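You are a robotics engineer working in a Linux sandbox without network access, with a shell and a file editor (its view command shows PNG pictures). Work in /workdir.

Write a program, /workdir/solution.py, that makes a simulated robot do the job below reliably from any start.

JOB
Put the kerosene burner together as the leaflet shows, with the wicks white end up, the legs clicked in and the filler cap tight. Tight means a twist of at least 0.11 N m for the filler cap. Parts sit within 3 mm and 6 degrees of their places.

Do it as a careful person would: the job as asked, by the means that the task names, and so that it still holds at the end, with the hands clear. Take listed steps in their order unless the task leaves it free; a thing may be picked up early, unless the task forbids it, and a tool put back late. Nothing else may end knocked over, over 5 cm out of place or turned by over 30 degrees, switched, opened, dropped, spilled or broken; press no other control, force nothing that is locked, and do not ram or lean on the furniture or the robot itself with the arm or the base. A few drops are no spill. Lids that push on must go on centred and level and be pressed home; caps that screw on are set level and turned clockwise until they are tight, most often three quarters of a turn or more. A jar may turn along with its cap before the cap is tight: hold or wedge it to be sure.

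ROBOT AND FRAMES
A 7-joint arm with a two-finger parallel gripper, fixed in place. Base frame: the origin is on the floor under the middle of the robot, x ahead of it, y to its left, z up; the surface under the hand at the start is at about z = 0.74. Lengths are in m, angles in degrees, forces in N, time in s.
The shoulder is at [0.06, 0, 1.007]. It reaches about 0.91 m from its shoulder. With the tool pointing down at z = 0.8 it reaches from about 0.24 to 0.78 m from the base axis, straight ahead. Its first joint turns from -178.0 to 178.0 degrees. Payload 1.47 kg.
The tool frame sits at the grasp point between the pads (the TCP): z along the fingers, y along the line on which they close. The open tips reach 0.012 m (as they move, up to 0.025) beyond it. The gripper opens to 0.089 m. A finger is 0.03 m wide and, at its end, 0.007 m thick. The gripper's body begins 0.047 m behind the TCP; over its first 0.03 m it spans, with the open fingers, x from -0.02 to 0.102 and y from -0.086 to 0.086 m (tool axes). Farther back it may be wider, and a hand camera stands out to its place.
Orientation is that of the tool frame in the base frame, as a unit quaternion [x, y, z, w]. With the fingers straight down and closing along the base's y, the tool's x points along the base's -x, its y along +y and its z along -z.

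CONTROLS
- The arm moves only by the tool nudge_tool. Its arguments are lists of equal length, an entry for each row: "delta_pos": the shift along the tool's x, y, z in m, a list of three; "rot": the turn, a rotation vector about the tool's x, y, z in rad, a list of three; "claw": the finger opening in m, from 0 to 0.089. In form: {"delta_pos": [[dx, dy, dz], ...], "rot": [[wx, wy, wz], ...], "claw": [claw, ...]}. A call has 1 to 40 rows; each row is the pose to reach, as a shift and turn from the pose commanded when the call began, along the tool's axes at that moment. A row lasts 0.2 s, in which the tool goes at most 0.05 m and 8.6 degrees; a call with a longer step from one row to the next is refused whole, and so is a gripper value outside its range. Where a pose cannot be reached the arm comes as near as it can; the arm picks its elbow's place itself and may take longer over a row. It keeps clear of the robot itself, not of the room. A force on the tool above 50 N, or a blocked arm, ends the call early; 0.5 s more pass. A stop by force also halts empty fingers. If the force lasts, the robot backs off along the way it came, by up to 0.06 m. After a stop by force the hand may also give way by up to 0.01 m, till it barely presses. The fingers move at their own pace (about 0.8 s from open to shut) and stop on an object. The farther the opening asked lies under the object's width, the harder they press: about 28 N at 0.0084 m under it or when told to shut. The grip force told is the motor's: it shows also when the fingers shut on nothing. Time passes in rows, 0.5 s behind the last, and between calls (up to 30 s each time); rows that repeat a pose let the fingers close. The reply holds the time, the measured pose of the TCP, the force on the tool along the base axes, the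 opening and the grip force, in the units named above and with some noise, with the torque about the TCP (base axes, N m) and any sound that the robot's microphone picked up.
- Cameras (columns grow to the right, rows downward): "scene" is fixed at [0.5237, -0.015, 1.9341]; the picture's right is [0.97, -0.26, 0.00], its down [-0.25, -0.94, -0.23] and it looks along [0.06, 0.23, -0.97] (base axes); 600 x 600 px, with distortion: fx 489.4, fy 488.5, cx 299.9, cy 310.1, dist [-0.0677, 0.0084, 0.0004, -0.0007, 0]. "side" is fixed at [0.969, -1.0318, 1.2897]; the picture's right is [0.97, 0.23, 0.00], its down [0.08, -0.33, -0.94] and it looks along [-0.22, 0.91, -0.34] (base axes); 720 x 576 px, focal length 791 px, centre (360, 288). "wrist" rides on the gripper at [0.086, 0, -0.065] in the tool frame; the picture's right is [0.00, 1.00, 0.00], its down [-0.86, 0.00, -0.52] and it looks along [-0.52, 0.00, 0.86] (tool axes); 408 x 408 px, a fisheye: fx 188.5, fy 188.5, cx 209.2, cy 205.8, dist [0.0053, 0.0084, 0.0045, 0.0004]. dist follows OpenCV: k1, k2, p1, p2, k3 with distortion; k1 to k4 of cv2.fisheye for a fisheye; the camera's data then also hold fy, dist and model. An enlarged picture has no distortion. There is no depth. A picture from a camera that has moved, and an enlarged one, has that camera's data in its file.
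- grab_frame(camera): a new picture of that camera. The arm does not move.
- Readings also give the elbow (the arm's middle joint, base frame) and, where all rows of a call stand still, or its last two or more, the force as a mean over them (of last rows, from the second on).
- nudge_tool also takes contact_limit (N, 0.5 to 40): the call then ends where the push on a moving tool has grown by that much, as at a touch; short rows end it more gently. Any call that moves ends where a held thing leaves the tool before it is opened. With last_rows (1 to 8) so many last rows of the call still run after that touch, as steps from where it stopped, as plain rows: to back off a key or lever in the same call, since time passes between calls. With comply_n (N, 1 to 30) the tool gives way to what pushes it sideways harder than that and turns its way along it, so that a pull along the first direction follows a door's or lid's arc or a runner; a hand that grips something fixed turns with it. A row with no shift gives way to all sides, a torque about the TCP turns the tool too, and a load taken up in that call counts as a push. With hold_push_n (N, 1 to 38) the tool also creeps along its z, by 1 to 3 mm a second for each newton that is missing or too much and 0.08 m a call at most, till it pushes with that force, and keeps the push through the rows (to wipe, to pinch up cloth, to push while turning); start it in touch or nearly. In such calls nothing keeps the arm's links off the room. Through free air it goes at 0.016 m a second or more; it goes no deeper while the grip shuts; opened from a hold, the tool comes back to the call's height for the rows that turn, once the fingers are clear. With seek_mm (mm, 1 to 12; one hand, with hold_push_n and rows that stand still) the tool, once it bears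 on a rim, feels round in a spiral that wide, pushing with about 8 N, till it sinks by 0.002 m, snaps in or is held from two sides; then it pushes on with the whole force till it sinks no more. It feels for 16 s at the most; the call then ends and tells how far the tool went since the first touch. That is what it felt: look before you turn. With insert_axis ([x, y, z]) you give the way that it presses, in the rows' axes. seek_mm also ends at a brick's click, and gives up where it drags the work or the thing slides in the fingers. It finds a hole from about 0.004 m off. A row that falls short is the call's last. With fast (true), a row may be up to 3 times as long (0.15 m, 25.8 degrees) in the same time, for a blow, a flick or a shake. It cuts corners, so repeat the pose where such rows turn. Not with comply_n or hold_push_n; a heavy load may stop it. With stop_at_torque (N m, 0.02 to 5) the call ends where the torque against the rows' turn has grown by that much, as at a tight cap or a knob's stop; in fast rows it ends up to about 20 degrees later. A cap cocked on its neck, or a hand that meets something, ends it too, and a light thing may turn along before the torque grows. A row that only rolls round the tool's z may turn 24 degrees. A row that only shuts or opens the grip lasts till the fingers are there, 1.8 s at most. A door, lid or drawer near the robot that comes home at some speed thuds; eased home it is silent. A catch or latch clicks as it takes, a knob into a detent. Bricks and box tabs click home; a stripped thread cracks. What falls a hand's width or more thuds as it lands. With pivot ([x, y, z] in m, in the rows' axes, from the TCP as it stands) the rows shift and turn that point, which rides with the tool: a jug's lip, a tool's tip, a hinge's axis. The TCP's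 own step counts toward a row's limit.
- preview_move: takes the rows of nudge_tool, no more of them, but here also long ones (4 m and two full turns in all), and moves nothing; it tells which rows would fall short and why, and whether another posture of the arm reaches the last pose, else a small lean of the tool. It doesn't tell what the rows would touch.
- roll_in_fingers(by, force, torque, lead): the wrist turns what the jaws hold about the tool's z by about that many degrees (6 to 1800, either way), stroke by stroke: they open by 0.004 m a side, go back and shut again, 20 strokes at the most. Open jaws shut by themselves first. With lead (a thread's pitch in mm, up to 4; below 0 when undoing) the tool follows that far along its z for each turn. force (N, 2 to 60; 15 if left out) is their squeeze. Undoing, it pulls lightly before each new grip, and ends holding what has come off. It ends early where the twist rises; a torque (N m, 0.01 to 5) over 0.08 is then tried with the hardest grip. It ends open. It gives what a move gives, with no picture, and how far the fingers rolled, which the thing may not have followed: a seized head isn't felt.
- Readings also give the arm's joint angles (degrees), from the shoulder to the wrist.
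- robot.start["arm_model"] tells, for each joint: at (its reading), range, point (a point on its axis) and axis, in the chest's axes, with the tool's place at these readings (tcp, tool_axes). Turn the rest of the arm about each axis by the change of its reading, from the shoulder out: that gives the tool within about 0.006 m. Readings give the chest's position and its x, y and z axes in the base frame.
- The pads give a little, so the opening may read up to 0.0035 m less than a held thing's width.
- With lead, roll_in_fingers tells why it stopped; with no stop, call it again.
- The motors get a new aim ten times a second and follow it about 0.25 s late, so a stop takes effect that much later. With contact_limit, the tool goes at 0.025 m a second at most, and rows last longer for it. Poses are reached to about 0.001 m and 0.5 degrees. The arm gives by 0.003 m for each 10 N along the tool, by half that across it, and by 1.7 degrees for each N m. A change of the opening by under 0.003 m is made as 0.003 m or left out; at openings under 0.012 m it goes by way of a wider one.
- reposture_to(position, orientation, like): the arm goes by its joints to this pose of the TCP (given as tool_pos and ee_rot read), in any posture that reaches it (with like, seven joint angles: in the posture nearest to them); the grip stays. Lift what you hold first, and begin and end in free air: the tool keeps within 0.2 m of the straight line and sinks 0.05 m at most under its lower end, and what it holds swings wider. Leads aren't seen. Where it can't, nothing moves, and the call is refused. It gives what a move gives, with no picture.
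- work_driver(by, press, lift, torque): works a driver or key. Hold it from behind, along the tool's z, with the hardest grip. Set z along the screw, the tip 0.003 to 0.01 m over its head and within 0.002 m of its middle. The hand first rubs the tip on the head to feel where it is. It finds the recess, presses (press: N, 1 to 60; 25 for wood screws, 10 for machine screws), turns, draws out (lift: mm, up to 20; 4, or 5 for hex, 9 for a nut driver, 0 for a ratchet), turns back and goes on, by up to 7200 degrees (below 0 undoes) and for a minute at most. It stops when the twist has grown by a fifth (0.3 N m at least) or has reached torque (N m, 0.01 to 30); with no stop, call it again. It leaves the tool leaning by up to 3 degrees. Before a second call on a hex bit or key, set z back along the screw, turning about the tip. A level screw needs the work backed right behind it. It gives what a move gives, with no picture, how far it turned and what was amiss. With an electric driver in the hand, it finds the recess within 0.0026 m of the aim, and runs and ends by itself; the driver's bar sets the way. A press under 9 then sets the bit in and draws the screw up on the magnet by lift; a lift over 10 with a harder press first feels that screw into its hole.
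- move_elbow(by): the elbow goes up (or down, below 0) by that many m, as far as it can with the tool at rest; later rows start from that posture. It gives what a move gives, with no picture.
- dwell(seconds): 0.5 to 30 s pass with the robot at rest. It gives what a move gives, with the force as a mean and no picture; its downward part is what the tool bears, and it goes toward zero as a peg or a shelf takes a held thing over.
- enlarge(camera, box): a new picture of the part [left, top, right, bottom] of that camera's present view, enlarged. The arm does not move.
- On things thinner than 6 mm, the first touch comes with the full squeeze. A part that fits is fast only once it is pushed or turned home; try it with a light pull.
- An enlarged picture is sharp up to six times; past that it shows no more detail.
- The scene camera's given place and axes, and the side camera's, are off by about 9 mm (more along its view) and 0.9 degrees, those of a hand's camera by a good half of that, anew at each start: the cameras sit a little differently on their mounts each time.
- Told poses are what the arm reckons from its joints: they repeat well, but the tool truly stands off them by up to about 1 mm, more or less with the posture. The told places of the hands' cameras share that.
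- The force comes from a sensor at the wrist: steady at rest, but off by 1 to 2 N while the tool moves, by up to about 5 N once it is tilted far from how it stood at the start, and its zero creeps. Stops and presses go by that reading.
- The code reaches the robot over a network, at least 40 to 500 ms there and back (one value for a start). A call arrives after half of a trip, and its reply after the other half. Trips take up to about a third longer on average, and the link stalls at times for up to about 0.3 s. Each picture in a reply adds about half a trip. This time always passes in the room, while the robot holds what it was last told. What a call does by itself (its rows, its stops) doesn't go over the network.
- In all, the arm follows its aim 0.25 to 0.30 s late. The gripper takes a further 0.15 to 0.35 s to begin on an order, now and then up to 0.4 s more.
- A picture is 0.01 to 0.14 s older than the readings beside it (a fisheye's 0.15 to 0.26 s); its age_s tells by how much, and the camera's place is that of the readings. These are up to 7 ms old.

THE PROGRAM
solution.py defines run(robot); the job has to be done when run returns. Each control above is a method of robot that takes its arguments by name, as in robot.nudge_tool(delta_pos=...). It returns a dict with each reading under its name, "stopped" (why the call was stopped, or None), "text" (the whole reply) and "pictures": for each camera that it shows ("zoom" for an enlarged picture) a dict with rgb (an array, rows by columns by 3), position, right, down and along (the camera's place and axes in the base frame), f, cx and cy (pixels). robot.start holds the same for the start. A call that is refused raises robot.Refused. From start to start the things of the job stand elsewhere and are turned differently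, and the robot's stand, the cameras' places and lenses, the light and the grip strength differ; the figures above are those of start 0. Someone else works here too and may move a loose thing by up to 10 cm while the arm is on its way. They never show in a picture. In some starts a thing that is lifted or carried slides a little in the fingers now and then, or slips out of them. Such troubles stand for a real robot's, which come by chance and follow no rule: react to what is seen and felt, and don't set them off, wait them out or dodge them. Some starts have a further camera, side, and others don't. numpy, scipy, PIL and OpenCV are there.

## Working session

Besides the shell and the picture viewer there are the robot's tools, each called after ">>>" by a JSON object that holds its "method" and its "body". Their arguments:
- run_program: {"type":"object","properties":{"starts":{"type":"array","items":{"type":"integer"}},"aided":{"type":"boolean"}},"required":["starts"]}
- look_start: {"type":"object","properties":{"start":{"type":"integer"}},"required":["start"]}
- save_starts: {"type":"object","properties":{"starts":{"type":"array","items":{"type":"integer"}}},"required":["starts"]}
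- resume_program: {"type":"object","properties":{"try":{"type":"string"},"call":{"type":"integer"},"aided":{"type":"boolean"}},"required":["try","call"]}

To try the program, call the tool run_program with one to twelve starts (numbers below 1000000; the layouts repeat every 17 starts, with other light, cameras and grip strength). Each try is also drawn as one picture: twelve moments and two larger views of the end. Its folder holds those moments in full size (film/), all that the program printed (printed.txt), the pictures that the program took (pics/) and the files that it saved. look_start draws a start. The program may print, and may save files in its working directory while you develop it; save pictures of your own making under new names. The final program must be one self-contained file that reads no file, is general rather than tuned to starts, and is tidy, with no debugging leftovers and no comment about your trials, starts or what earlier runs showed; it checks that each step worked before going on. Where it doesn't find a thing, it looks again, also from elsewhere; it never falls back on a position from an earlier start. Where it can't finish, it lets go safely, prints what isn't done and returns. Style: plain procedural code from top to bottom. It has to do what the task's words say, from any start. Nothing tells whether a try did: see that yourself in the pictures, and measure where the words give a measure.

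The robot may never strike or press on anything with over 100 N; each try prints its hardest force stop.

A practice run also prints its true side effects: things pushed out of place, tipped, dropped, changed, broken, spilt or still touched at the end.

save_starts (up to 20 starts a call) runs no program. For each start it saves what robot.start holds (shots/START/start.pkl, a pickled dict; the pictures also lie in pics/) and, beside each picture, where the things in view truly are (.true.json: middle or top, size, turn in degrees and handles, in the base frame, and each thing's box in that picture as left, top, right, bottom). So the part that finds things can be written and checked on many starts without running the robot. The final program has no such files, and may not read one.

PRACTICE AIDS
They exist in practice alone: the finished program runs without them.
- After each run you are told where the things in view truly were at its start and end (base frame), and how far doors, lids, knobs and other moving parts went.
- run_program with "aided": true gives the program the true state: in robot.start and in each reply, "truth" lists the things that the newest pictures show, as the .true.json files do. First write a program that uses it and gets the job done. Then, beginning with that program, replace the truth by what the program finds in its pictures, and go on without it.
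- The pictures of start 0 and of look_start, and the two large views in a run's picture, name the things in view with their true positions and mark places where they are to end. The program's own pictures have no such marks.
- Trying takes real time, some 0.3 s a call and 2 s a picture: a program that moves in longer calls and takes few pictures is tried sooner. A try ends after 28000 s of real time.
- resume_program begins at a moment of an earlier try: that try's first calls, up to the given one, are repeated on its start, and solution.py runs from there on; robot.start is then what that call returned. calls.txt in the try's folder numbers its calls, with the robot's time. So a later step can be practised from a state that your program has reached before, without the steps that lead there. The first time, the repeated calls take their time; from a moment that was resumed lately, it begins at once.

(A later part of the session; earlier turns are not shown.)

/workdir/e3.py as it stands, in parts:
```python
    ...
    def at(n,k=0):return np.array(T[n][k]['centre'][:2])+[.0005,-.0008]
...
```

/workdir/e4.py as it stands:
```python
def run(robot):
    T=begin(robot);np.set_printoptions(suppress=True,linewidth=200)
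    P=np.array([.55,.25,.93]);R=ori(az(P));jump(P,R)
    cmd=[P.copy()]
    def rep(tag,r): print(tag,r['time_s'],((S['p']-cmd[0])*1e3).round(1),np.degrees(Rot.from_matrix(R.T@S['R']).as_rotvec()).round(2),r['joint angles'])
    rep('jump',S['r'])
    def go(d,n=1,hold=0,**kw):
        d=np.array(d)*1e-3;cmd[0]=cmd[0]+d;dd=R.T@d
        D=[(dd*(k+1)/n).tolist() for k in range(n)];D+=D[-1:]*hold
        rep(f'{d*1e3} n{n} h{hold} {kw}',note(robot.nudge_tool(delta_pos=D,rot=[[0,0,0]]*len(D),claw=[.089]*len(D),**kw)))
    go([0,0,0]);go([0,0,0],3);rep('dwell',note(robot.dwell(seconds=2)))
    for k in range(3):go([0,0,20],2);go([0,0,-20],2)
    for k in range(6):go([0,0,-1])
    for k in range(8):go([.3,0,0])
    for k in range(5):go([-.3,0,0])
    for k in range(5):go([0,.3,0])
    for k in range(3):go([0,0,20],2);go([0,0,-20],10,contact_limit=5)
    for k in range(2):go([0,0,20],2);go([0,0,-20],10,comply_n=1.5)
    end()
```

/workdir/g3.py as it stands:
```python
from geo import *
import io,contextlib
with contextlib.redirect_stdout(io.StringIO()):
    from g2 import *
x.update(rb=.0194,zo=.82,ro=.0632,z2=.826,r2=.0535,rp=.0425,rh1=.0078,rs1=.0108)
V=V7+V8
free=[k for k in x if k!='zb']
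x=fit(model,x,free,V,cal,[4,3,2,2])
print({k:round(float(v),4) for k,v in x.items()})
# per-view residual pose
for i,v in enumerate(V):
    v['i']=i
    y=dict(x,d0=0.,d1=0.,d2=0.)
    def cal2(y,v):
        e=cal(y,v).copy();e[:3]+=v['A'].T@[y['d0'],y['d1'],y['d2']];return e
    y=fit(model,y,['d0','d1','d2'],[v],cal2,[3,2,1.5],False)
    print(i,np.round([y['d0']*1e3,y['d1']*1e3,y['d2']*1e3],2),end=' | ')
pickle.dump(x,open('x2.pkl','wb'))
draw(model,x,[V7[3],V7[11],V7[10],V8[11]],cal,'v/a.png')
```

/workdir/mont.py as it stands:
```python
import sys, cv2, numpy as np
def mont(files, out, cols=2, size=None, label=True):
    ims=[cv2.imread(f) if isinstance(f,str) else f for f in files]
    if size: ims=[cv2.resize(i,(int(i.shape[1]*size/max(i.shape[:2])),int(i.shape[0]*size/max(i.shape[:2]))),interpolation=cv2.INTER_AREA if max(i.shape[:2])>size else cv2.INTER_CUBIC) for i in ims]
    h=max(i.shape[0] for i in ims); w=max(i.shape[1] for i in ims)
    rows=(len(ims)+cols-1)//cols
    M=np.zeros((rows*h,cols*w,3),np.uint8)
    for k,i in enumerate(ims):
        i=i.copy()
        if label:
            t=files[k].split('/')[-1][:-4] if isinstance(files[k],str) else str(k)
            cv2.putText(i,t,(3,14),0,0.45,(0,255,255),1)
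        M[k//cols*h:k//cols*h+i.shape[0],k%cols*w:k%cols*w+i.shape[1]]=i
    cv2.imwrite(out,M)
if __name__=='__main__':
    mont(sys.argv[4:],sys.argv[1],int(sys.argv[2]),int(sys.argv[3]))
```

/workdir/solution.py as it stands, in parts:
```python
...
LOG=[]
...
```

View /workdir/v/a.png

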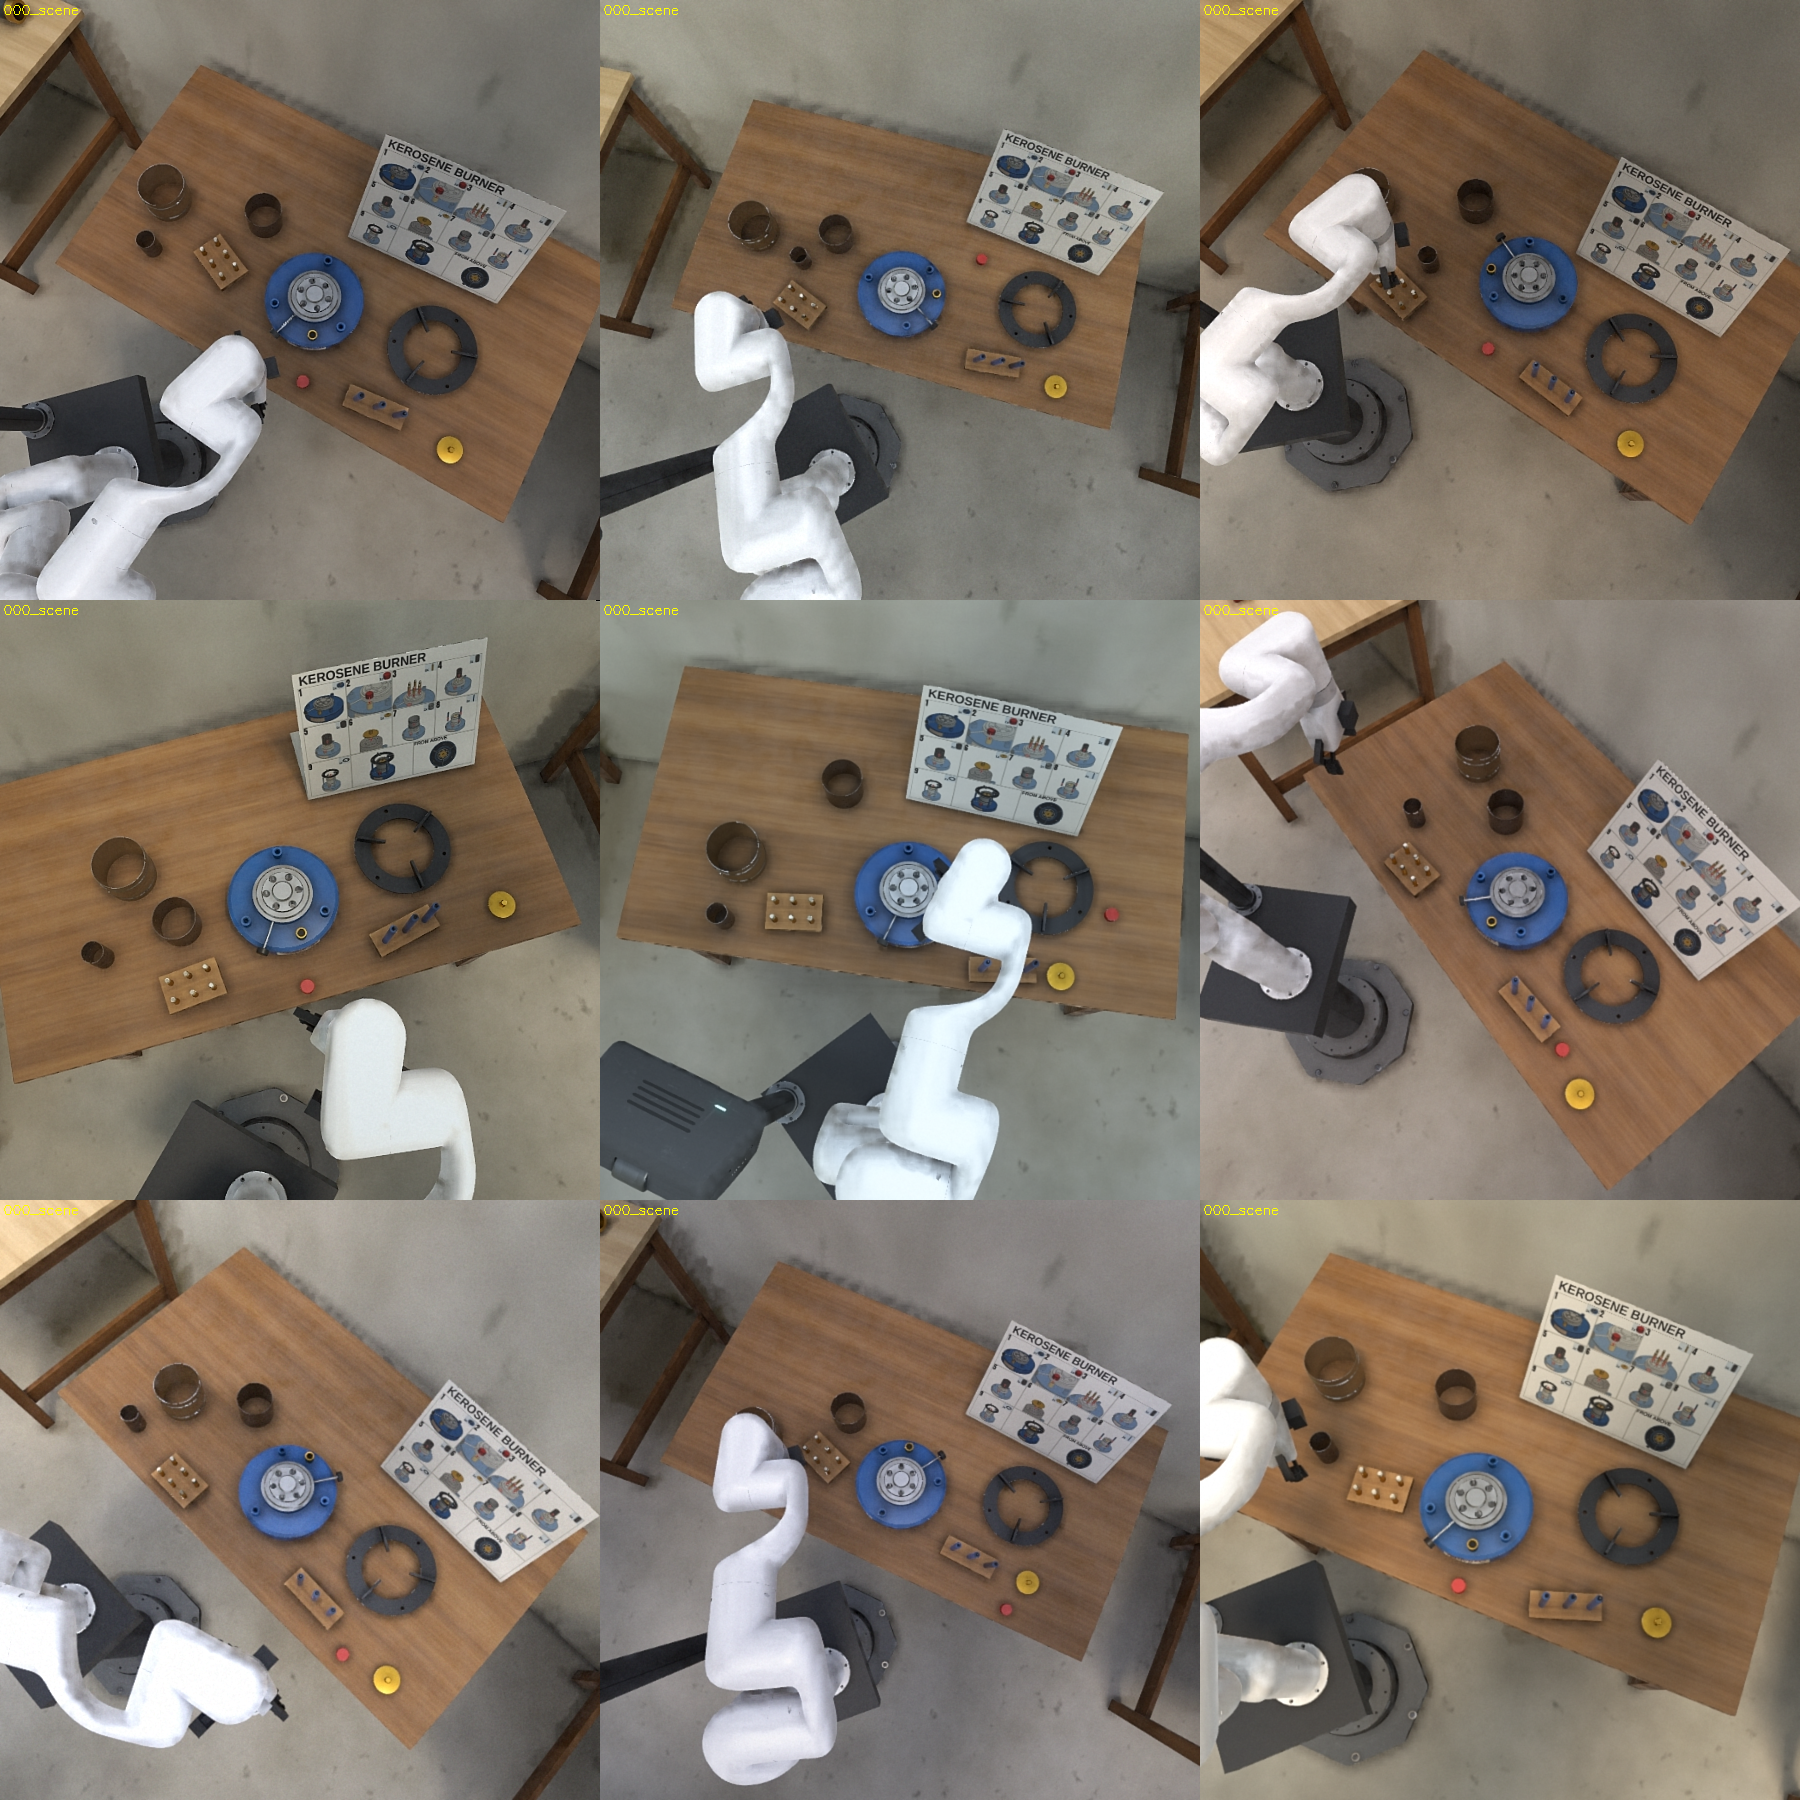

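View /workdir/v/b.png

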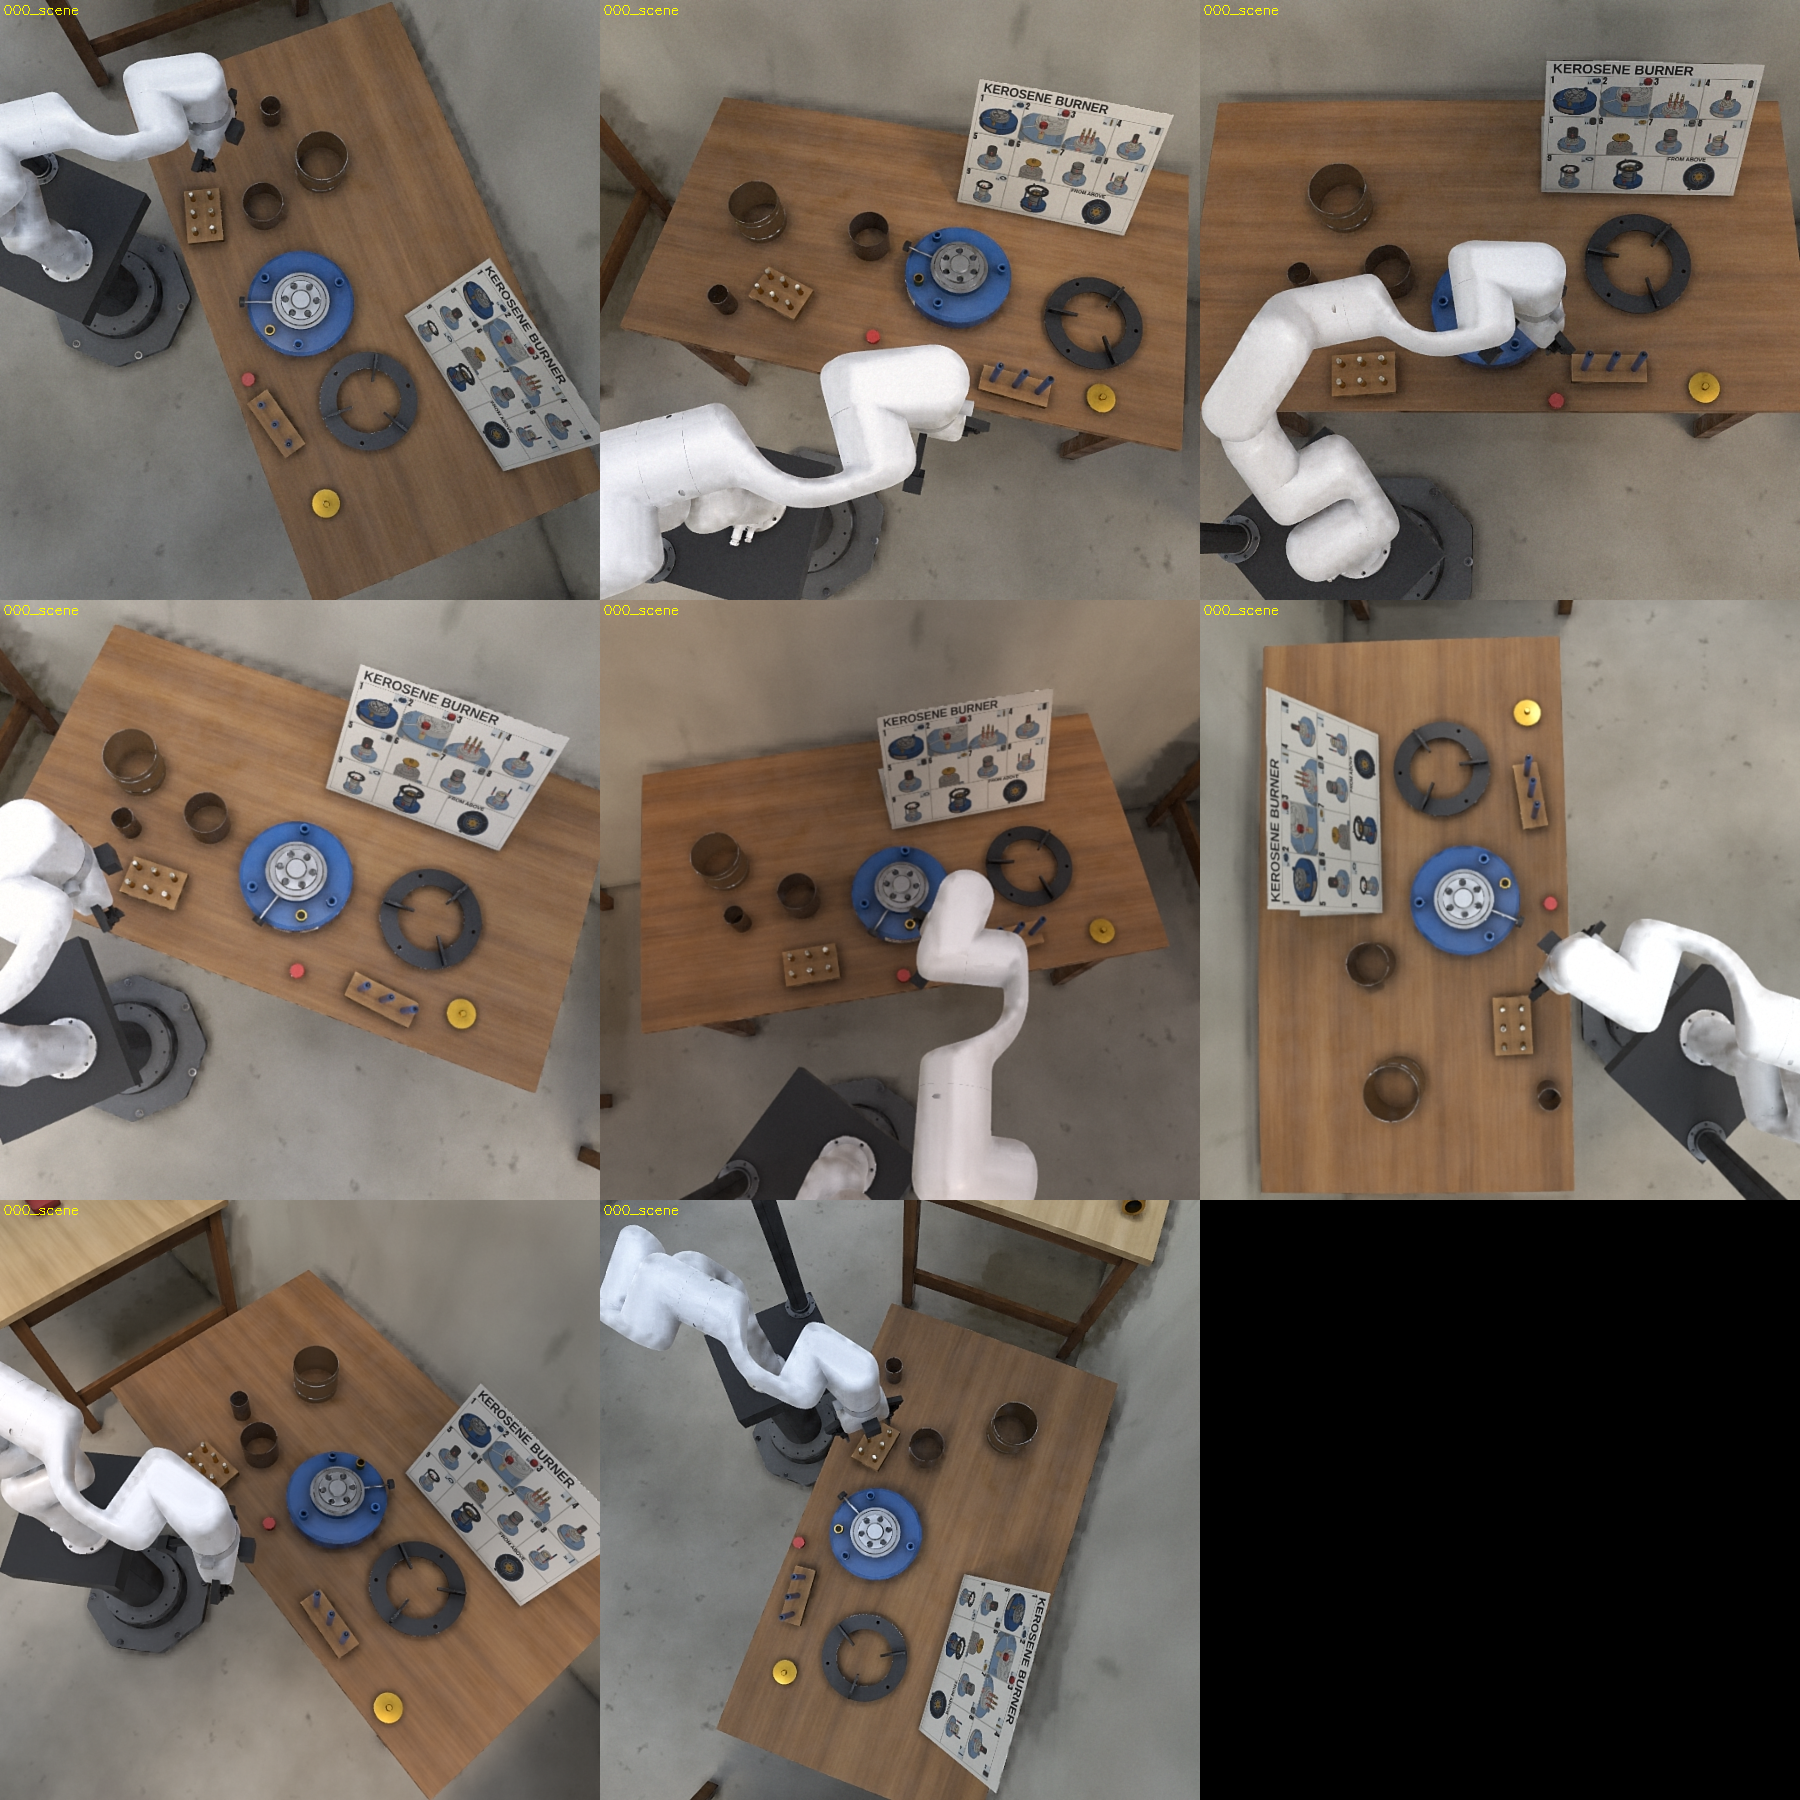

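```bash
cd /workdir && cat e2.py && grep -E "^(cap put|roll|wick put|wick grip|leg put|back|inner put|outer put|jacket put|spreader put|ring put|cap nominal|wick nominal|leg nominal|outer nominal|jacket nominal|spreader nominal|ring nominal)" runs/005_start7/printed.txt | cut -c1-420
```

```text
def view(P,psi,tilt,dist):
    R=ori(psi,tilt);al=R@[-.517,0,.856]
    return np.array(P)-al*dist-R@[.086,0,-.065],R
def run(robot):
    T=begin(robot)
    def at(n,k=0):return np.array(T[n][k]['centre'])
    c=at('kerosene tank');c[2]=.83;a=az(c)
    jump([c[0],c[1],1.0],ori(a))
    for dpsi,tilt,h in [(0,0,.93),(0,30,.93),(-90,0,.93),(90,0,.93),(160,0,.93),(120,-20,.89)]:
        R=ori(a+dpsi,tilt)
        p=np.array([c[0],c[1],h])-R[:,0]*[1,1,0]*(.04 if h>.9 else 0)
        if dpsi==90:move([c[0],c[1],.95],ori(a))
        move(p,R,hold=2);zoom(c,.11,'tank');zoom(c,.065,'head')
    for n,k,rad,z,views in [('filler cap',0,.025,.75,[(0,0,.16),(0,-30,.16),(90,-30,.16)]),('flame spreader',0,.04,.755,[(0,0,.16),(0,-35,.2),(90,-35,.2)]),
        ('pot ring',0,.13,.755,[(0,15,.26),(0,-25,.26),(100,0,.25),(-100,-20,.25)]),('burner leg',1,.09,.82,[(0,-20,.27),(0,10,.27),(90,-25,.27)]),
        ('wick tube',1,.06,.78,[(0,0,.18),(0,-30,.18),(90,-30,.18)]),('inner flame tube',0,.055,.78,[(0,0,.2),(-90,-25,.22)]),('outer flame tube',0,.075,.78,[(0,10,.2),(-100,-15,.22)]),('burner jacket',0,.095,.79,[(0,15,.22),(-120,-15,.26)])]:
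        P=at(n,k);P[2]=z;a=az(P)
        for dpsi,tilt,d in views:
            p,R=view(P,a+dpsi,tilt,d)
            try:
                move(S['p']*[1,1,0]+[0,0,.98]);jump([p[0],p[1],.98],R)
                r=move(p,R,hold=2,contact_limit=None) if 0 else move(p,R,hold=2)
            except robot.Refused as e: print(n,e);continue
            print(n,brief(r))
            zoom(P,rad,n)
            if n=='burner leg':zoom([P[0],P[1],.87],.02,n)
            if n=='wick tube':zoom([P[0],P[1],.785],.025,n)
    end()
cap nominal touch z 0.8466717477313466
cap put t43.1 p[0.4647, 0.4818, 0.8398] F[0.0, 3.0, 0.4] T[0.01, -0.02, -0.01] gap0.0304 gf27.7 stop=stopped in row 7: the force on the tool changed by as much as was asked; the commanded pose now lies on the row's line, as far along as the tool got ["stopped in row 7: the force on the tool changed by as much as was asked; the commanded pose now lies on the row's line, as far along as the tool got"]
roll t94.7 p[0.4659, 0.4764, 0.8346] F[0.6, 2.5, 1.1] T[0.02, -0.01, -0.03] gap0.0452 gf0.1 stop=the twist at the wrist rose to the torque asked for ['mean force: [0.67, 1.37, 0.12]', 'fingers rolled: 673.0', 'strokes: 6', 'stopped: the twist at the wrist rose to the torque asked for']
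wick grip t107.8 p[0.2017, 0.5791, 0.8032] F[-0.2, 0.0, 0.4] T[-0.01, -0.04, -0.01] gap0.012 gf26.9 stop=None ['mean force: [-0.19, 0.06, 0.3]']
wick nominal touch z 0.888918120870984
wick put t122.8 p[0.3907, 0.4266, 0.8882] F[-0.3, -0.5, 0.4] T[-0.06, 0.02, 0.0] gap0.012 gf26.9 stop=stopped in row 5: the force on the tool changed by as much as was asked; the commanded pose now lies on the row's line, as far along as the tool got ["stopped in row 5: the force on the tool changed by as much as was asked; the commanded pose now lies on the row's line, as far along as the tool got"]
wick grip t140.6 p[0.2191, 0.5416, 0.8034] F[0.2, 0.0, 0.1] T[0.01, 0.02, -0.01] gap0.012 gf26.9 stop=None ['mean force: [0.15, 0.03, 0.06]']
wick nominal touch z 0.888918120870984
wick put t153.8 p[0.379, 0.3942, 0.8882] F[0.1, -0.6, 0.1] T[-0.01, 0.03, -0.01] gap0.012 gf26.9 stop=stopped in row 4: the force on the tool changed by as much as was asked; the commanded pose now lies on the row's line, as far along as the tool got ["stopped in row 4: the force on the tool changed by as much as was asked; the commanded pose now lies on the row's line, as far along as the tool got"]
wick grip t168.9 p[0.2366, 0.5033, 0.802] F[0.0, 0.0, 0.3] T[0.01, -0.02, 0.0] gap0.012 gf26.6 stop=None ['mean force: [0.0, -0.01, 0.37]']
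wick nominal touch z 0.888918120870984
wick put t182.3 p[0.4009, 0.3688, 0.8881] F[0.2, -0.3, 0.5] T[0.04, 0.03, -0.01] gap0.012 gf26.9 stop=stopped in row 4: the force on the tool changed by as much as was asked; the commanded pose now lies on the row's line, as far along as the tool got ["stopped in row 4: the force on the tool changed by as much as was asked; the commanded pose now lies on the row's line, as far along as the tool got"]
wick grip t198.2 p[0.2387, 0.597, 0.8026] F[0.4, -0.2, 0.3] T[0.02, 0.05, 0.0] gap0.012 gf26.5 stop=None ['mean force: [0.4, -0.17, 0.24]']
wick nominal touch z 0.888918120870984
wick put t213.4 p[0.4355, 0.3747, 0.8886] F[0.3, -0.1, 1.0] T[0.01, 0.04, -0.01] gap0.012 gf27.0 stop=stopped in row 5: the force on the tool changed by as much as was asked; the commanded pose now lies on the row's line, as far along as the tool got ["stopped in row 5: the force on the tool changed by as much as was asked; the commanded pose now lies on the row's line, as far along as the tool got"]
wick grip t230.7 p[0.2577, 0.5589, 0.8024] F[0.5, -0.3, 0.2] T[0.05, 0.07, -0.01] gap0.012 gf26.9 stop=None ['mean force: [0.59, -0.26, 0.18]']
wick nominal touch z 0.888918120870984
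wick put t244.6 p[0.4474, 0.4068, 0.8882] F[0.3, -0.5, 0.8] T[0.05, 0.05, -0.01] gap0.012 gf26.7 stop=stopped in row 5: the force on the tool changed by as much as was asked; the commanded pose now lies on the row's line, as far along as the tool got ["stopped in row 5: the force on the tool changed by as much as was asked; the commanded pose now lies on the row's line, as far along as the tool got"]
wick grip t260.0 p[0.2743, 0.5219, 0.8033] F[0.2, 0.0, 0.2] T[0.0, 0.04, 0.0] gap0.012 gf26.8 stop=None ['mean force: [0.27, 0.02, 0.26]']
wick nominal touch z 0.888918120870984
wick put t273.4 p[0.4254, 0.4338, 0.8892] F[0.3, -0.4, 1.1] T[0.05, 0.04, 0.0] gap0.012 gf26.8 stop=stopped in row 5: the force on the tool changed by as much as was asked; the commanded pose now lies on the row's line, as far along as the tool got ["stopped in row 5: the force on the tool changed by as much as was asked; the commanded pose now lies on the row's line, as far along as the tool got"]
inner put t307.2 p[0.4126, 0.4004, 0.8995] F[0.4, -0.1, 0.3] T[0.02, 0.05, 0.0] gap0.0 gf22.2 stop=None []
outer nominal touch z 0.9152586398650021
outer put t339.1 p[0.3831, 0.3665, 0.9158] F[0.5, -0.3, 0.4] T[0.01, 0.14, 0.0] gap0.0052 gf25.7 stop=stopped in row 4: the force on the tool changed by as much as was asked; the commanded pose now lies on the row's line, as far along as the tool got ["stopped in row 4: the force on the tool changed by as much as was asked; the commanded pose now lies on the row's line, as far along as the tool got"]
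spreader nominal touch z 0.9369636243346452
spreader put t372.6 p[0.4136, 0.4012, 0.9249] F[0.3, -0.4, -0.3] T[0.05, 0.05, -0.01] gap0.014 gf27.3 stop=None []
jacket nominal touch z 0.932258639865002
jacket put t403.7 p[0.3756, 0.3579, 0.9323] F[0.2, 0.0, 0.1] T[-0.01, 0.07, -0.01] gap0.0044 gf25.3 stop=stopped in row 5: the force on the tool changed by as much as was asked; the commanded pose now lies on the row's line, as far along as the tool got ["stopped in row 5: the force on the tool changed by as much as was asked; the commanded pose now lies on the row's line, as far along as the tool got"]
leg nominal touch z 0.9359795416495991
leg put t437.0 p[0.342, 0.3421, 0.9251] F[0.8, -0.3, 17.3] T[0.07, 0.06, 0.0] gap0.0148 gf27.1 stop=None []
back t440.2 p[0.339, 0.3394, 0.9249] F[1.1, 0.8, 2.5] T[0.11, -0.03, 0.0] gap0.0148 gf26.9 stop=None []
leg nominal touch z 0.9359795416495991
leg put t471.9 p[0.5073, 0.3678, 0.9291] F[-0.8, -3.4, 20.0] T[-0.32, 0.22, 0.01] gap0.0152 gf27.3 stop=None []
back t475.1 p[0.5068, 0.3669, 0.9291] F[1.5, -0.9, 6.5] T[-0.03, -0.04, 0.0] gap0.0148 gf26.7 stop=None []
leg nominal touch z 0.9359795416495991
leg put t509.1 p[0.3968, 0.4988, 0.9233] F[-2.0, -2.0, 13.1] T[-0.12, 0.34, -0.02] gap0.0152 gf27.0 stop=None []
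back t512.4 p[0.3966, 0.4968, 0.924] F[-0.7, 0.4, 0.6] T[0.13, 0.23, -0.01] gap0.0148 gf26.9 stop=None []
ring nominal touch z 0.9776717477313467
ring put t546.8 p[0.4231, 0.342, 0.9585] F[0.5, -0.4, 0.8] T[0.28, 0.11, 0.0] gap0.006 gf26.1 stop=None []
```

```bash
cd /workdir && python3 -c "
import pickle,json,numpy as np
np.set_printoptions(precision=3,suppress=True,linewidth=200)
for s in range(17):
    T=json.load(open(f'shots/{s}/pics/000_scene.true.json'))['things'];st=pickle.load(open(f'shots/{s}/start.pkl','rb'))
    t=[x for x in T if x['name']=='kerosene tank']
    c=st['pictures']['scene'];p=np.array(c['position']);a=np.array(c['along']);h=p+a*(0.74-p[2])/a[2]
    az=lambda p:np.degrees(np.arctan2(p[1],p[0]-.06))
    o=f'{s} tool az {az(st[\"tool_pos\"]):.0f} z {st[\"tool_pos\"][2]:.2f} cam {p} hit az {az(h):.0f} r {np.hypot(h[0]-.06,h[1]):.2f}'
    if t:
        t=t[0];y=np.radians(t['yaw']);C=np.array(t['centre'][:2])+.004*np.array([-np.sin(y),np.cos(y)]);n=C+.095*np.array([np.cos(y-1.274),np.sin(y-1.274)])
        o+=f' tank az {az(C):.0f} r {np.hypot(C[0]-.06,C[1]):.2f} neck r {np.hypot(n[0]-.06,n[1]):.3f}'
    print(o,list(st['pictures']))
print(st.keys());print(st['arm_model']);print({k:v for k,v in st['pictures']['wrist'].items() if k!='rgb'})
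"
```

```text
0 tool az 13 z 1.01 cam [ 0.524 -0.015  1.934] hit az 26 r 0.60 tank az 26 r 0.64 neck r 0.573 ['scene', 'wrist', 'side']
1 tool az 77 z 1.02 cam [0.333 0.095 1.94 ] hit az 37 r 0.49 tank az 39 r 0.52 neck r 0.554 ['scene', 'wrist', 'side']
2 tool az 23 z 1.10 cam [ 0.512 -0.348  2.228] hit az 12 r 0.55 tank az 13 r 0.62 neck r 0.550 ['scene', 'wrist', 'side']
3 tool az 2 z 1.10 cam [0.349 0.069 1.903] hit az 21 r 0.60 tank az 25 r 0.63 neck r 0.545 ['scene', 'wrist', 'side']
4 tool az 35 z 1.10 cam [0.157 0.106 2.198] hit az 52 r 0.45 tank az 49 r 0.50 neck r 0.414 ['scene', 'wrist', 'side']
5 tool az 69 z 1.10 cam [ 0.612 -0.211  1.876] hit az 28 r 0.55 tank az 26 r 0.58 neck r 0.502 ['scene', 'wrist', 'side']
6 tool az -61 z 1.06 cam [ 0.381 -0.437  1.904] hit az -21 r 0.59 tank az -17 r 0.60 neck r 0.689 ['scene', 'wrist', 'side']
7 tool az 76 z 1.01 cam [0.312 0.177 1.908] hit az 48 r 0.46 tank az 49 r 0.53 neck r 0.629 ['scene', 'wrist', 'side']
8 tool az 59 z 1.06 cam [ 0.425 -0.177  1.914] hit az 19 r 0.54 tank az 21 r 0.50 neck r 0.438 ['scene', 'wrist', 'side']
9 tool az 43 z 1.08 cam [ 0.7   -0.116  2.306] hit az 11 r 0.55 tank az 12 r 0.57 neck r 0.517 ['scene', 'wrist', 'side']
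10 tool az -60 z 1.07 cam [ 0.104 -0.317  1.877] hit az -24 r 0.53 tank az -28 r 0.65 neck r 0.575 ['scene', 'wrist', 'side']
11 tool az 2 z 1.04 cam [ 0.27  -0.201  2.219] hit az 14 r 0.56 tank az 16 r 0.53 neck r 0.597 ['scene', 'wrist', 'side']
12 tool az 31 z 1.09 cam [ 0.52  -0.153  1.927] hit az 8 r 0.57 tank az 13 r 0.60 neck r 0.562 ['scene', 'wrist', 'side']
13 tool az 9 z 1.04 cam [0.274 0.02  1.933] hit az 25 r 0.58 tank az 25 r 0.63 neck r 0.544 ['scene', 'wrist', 'side']
14 tool az 16 z 1.03 cam [0.544 0.149 1.958] hit az 11 r 0.54 tank az 14 r 0.63 neck r 0.574 ['scene', 'wrist', 'side']
15 tool az -16 z 1.03 cam [ 0.656 -0.335  1.875] hit az 11 r 0.56 tank az 13 r 0.62 neck r 0.690 ['scene', 'wrist', 'side']
16 tool az 25 z 1.03 cam [0.753 0.093 1.959] hit az 18 r 0.55 tank az 10 r 0.57 neck r 0.519 ['scene', 'wrist', 'side']
dict_keys(['stopped', 'text', 'time_s', 'tool_pos', 'ee_rot', 'wrist_force', 'torque', 'finger_gap', 'finger_force', 'joint angles', 'elbow', 'chest position', 'chest axes', 'pictures', 'arm_model'])
{'at': [86.55, -24.4, -51.79, 120.99, -19.53, 75.53, -137.51], 'range': [[-175.0, 175.0], [-116.0, 118.0], [-175.0, 175.0], [-3.0, 181.0], [-175.0, 175.0], [-95.0, 178.0], [-175.0, 175.0]], 'point': [[0.06, 0.0, 0.0], [0.06, 0.0, 0.0], [0.0527, -0.1208, 0.2668], [0.0957, -0.0938, 0.2802], [0.3713, 0.1233, 0.2653], [0.3713, 0.1233, 0.2653], [0.4273, 0.1746, 0.1683]], 'axis': [[0.0, 0.0, 1.0], [-0.9982, 0.0602, 0.0], [-0.0249, -0.4123, 0.9107], [-0.5743, 0.7516, 0.3246], [0.7143, 0.6537, -0.25], [-0.675, 0.7379, 0.0009], [-0.0007, 0.0006, -1.0]], 'slides': [False, False, False, False, False, False, False], 'tcp': [0.4272, 0.1747, 0.0185], 'tool_axes': [[-1.0, 0.0006, 0.0007], [0.0006, 1.0, 0.0006], [-0.0007, 0.0006, -1.0]]}
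{'position': array([0.342, 0.175, 1.09 ]), 'right': array([-0.001,  1.   , -0.   ]), 'down': array([0.856, 0.001, 0.517]), 'along': array([ 0.517,  0.   , -0.856]), 'f': 188.5, 'cx': 209.2, 'cy': 205.8, 'fy': 188.5, 'dist': array([0.005, 0.008, 0.004, 0.   ]), 'model': 'fisheye', 'age_s': 0.184}
```

```bash
cd /workdir && python3 -c "
import pickle,cv2,numpy as np
from mont import mont
L=pickle.load(open('runs/005_start7/log.pkl','rb'))
ims=[]
for l in L[:3]:
    c=l['pic'];A=np.array([c['right'],c['down'],c['along']]).T
    im=cv2.cvtColor(c['rgb'],cv2.COLOR_RGB2BGR).copy()
    ims.append(im);print(c['f'],np.linalg.norm(l['p']-c['position']),im.shape)
mont(ims,'v/a.png',3,None)
"; cat runs/005_start7/calls.txt | head -20
```

```text
1525.6 0.8909719243612562 (576, 720, 3)
1525.6 0.8917426758880613 (576, 720, 3)
1525.6 0.891581095582449 (576, 720, 3)
1 2.7 s reposture_to
2 5.9 s nudge_tool
3 6.0 s enlarge
4 8.0 s nudge_tool
5 8.1 s enlarge
6 12.4 s nudge_tool
7 12.6 s enlarge
8 14.4 s nudge_tool
9 17.1 s nudge_tool
10 18.8 s nudge_tool
11 19.9 s nudge_tool
12 21.0 s nudge_tool
13 21.2 s enlarge
14 23.6 s nudge_tool
15 25.2 s nudge_tool
16 26.4 s dwell
17 26.6 s enlarge
18 28.6 s nudge_tool
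19 29.7 s dwell
20 31.6 s nudge_tool
```

View /workdir/v/a.png

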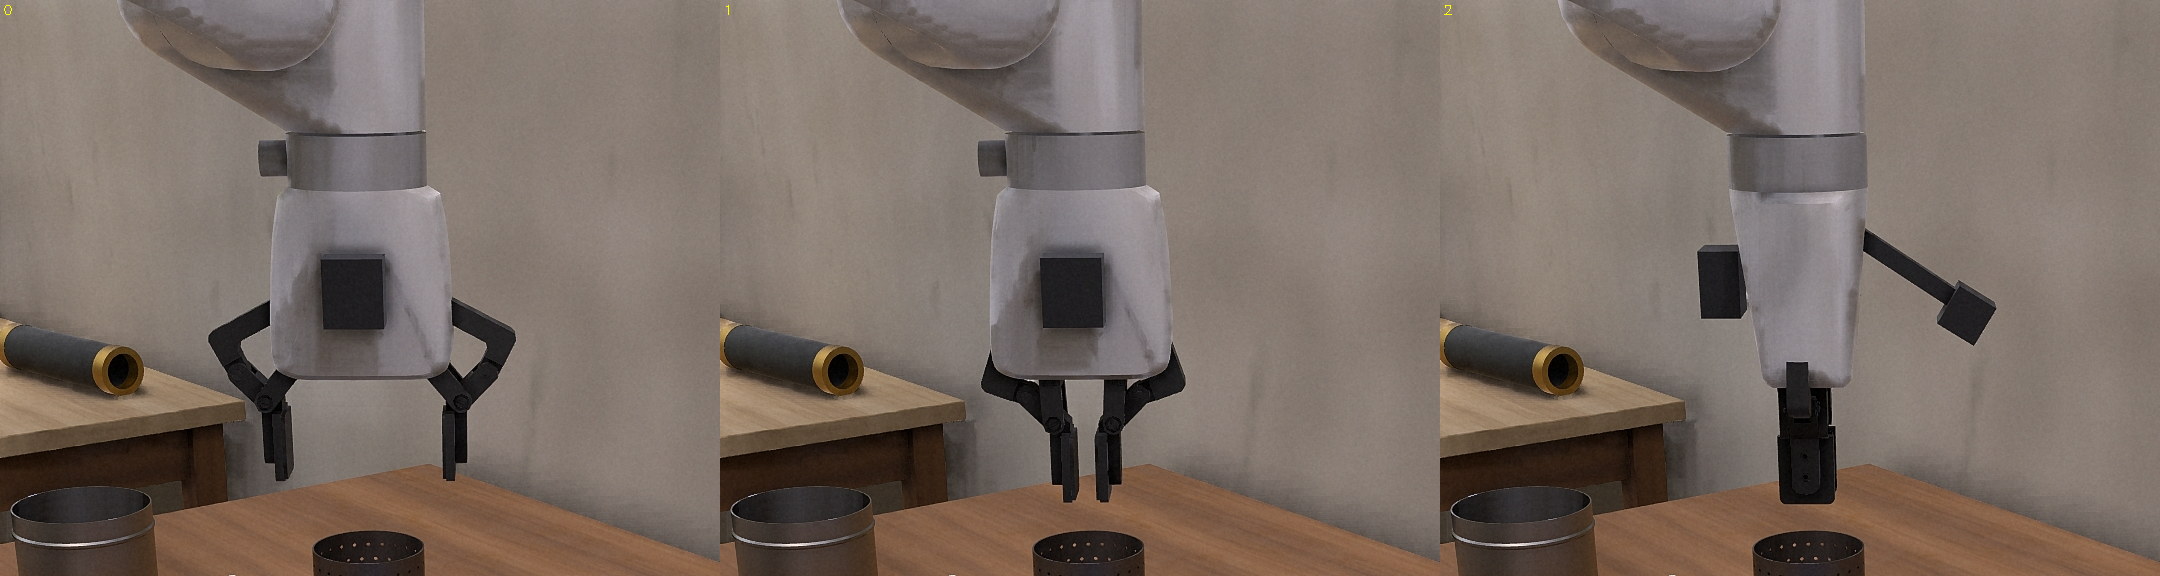

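```bash
mkdir -p /workdir/src /workdir/old && cd /workdir && mv e1.py e2.py e3.py e4.py g1.py g2.py g3.py g4.py g5.py old/ && cat > c1.py <<'EOF'
import pickle
from types import SimpleNamespace as Bag
import cv2, numpy as np
from scipy.spatial.transform import Rotation
S = Bag(); LOG=[]
SHOULDER=np.array([0.06,0,1.007]); UP=np.array([0,0,1.])
def turn(v): return Rotation.from_rotvec(v).as_matrix()
def pose(p,R=np.eye(3)):
    T=np.eye(4);T[:3,:3]=R;T[:3,3]=p;return T
def hand_axes(h,lean=0.):
    c,s=np.cos(h),np.sin(h)
    return np.array([[c,s,0],[s,-c,0],[0,0,-1.]])@turn([0,lean,0])
def wrap(a): return (a+np.pi)%(2*np.pi)-np.pi
def bearing(p): return np.arctan2(p[1]-SHOULDER[1],p[0]-SHOULDER[0])
def heading(T): return np.arctan2(T[0,1],-T[1,1])
def spare(T):
    v=T[:3,:3].T@(SHOULDER-T[:3,3])+[0,0,.2468]
    return .649-np.hypot(np.hypot(v[0],v[1])-.076,v[2])
def note(r):
    S.reply=r;S.at=pose(r['tool_pos'],Rotation.from_quat(r['ee_rot']).as_matrix());return r
def jump(T):
    a=np.degrees(bearing(T[:3,3]));r=note(S.robot.reposture_to(position=T[:3,3].tolist(),orientation=Rotation.from_matrix(T[:3,:3]).as_quat().tolist(),like=[a,20,0,80,0,80,float(np.degrees(wrap(bearing(T[:3,3])-heading(T))))]))
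    S.aim=T.copy();return r
def line(T,step=.03):
    D=np.linalg.inv(S.aim)@T;w=Rotation.from_matrix(D[:3,:3]).as_rotvec()
    n=int(max(1,np.ceil(np.linalg.norm(D[:3,3])/step),np.ceil(np.linalg.norm(w)/.14)))
    k=list(range(1,n+1))+[n]
    r=note(S.robot.nudge_tool(delta_pos=[(D[:3,3]*i/n).tolist() for i in k],rot=[(w*i/n).tolist() for i in k],claw=[S.claw]*len(k)));S.aim=T.copy()
    if r['stopped']:print('STOP',r['stopped'])
    return r
def snap(P,rad,tag):
    c=S.robot.start['pictures']['wrist']
    v=np.array([[0,1,0],[-.856,0,-.517],[-.517,0,.856]])@(S.at[:3,:3].T@(P-S.at[:3,3])-[.086,0,-.065])
    u=np.array([c['cx'],c['cy']])+c['f']*v[:2]/v[2];h=np.clip(c['f']*rad/v[2],34,204);u=np.clip(u,h,408-h)
    box=[int(round(x)) for x in(*(u-h),*(u+h))]
    shot('wrist',box,tag)
def shot(cam,box,tag):
    r=S.robot.enlarge(camera=cam,box=box);c=r['pictures']['zoom']
    LOG.append(dict(tag=tag,pic=c,box=box,T=S.at.copy(),aim=S.aim.copy(),q=S.reply['joint angles'],gap=S.reply['finger_gap'],truth=r.get('truth')))
def at_height(T,z): T=T.copy();T[2,3]=z;return T
def run(robot):
    S.robot=robot;note(robot.start);S.aim=S.at.copy();S.claw=.05
    c=robot.start['pictures']['scene'];mid=c['position']+c['along']*(.74-c['position'][2])/c['along'][2]
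    a=bearing(mid);a+=np.sign(wrap(bearing(S.at[:3,3])-a))*1.4
    print(jump(pose([.06+.32*np.cos(a),.32*np.sin(a),1.1],hand_axes(a)))['joint angles'])
    shot('scene',[0,0,600,600],'scene')
    T={}
    for t in robot.grab_frame(camera='scene')['truth']:T.setdefault(t['name'],[]).append(t)
    for x in(0,290):
        for y in(0,290):shot('scene',[x,y,x+310,y+310],'tile')
    LOG[0]['truth']=T
    C=np.array(T['kerosene tank'][0]['centre']);C[2]=.82;a=bearing(C)
    jump(pose([C[0],C[1],.98],hand_axes(a)))
    for dh,lean,z,back in[(0,0,.93,.03),(0,35,.92,.04),(-90,0,.93,.04),(-150,-20,.90,0),(90,0,.93,.04),(60,-25,.90,0)]:
        R=hand_axes(a+np.radians(dh),np.radians(lean));H=pose([*(C[:2]-back*hand_axes(a+np.radians(dh))[:2,0]),z],R)
        if dh==90:line(pose([C[0],C[1],.95],hand_axes(a-.5)))
        r=line(H);print(dh,lean,r['joint angles'],round(spare(H),3),np.round((S.at-H)[:3,3]*1e3,1));snap(C,.13,'tank')
    for name,top,rad in[('filler cap',.756,.04),('wick tube',.799,.09),('inner flame tube',.81,.07),('outer flame tube',.816,.09),('burner jacket',.836,.1),('burner leg',.881,.1),('pot ring',.772,.14),('flame spreader',.763,.05)]:
        P=np.mean([t['centre'] for t in T[name]],0);P[2]=top;a=bearing(P)
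        out=np.array([np.cos(a),np.sin(a),0])
        for k,(dh,up,back) in enumerate([(0,.15,.1),(np.random.uniform(-1,1),.075,.06*(name=='pot ring'))]):
            for lean in np.radians(np.arange(0,50,3)):
                H=pose(P+up*UP-back*out,hand_axes(a+dh*(lean<.3),lean))
                H[2,3]=max(H[2,3],.92 if lean>.1 else 0)
                if spare(H)>.012 and spare(at_height(H,.97))>.012:break
            try:
                if k==0:line(at_height(S.aim,.97));jump(at_height(H,.97))
                else: line(at_height(H,S.aim[2,3]))
                r=line(H)
            except robot.Refused as e:print(name,e);continue
            print(name,k,round(np.degrees(lean)),r['joint angles'],round(spare(H),3),np.round((S.at-H)[:3,3]*1e3,1))
            snap(np.array([P[0],P[1],(top+.74)/2]),[.17,rad][k],name+[' wide',' near'][k])
    if 'side' in robot.start['pictures']:shot('side',[0,0,720,576],'side')
    shot('scene',[0,0,600,600],'scene2')
    pickle.dump(LOG,open('log.pkl','wb'))
EOF
cp c1.py solution.py
```

```text
(no output)
```

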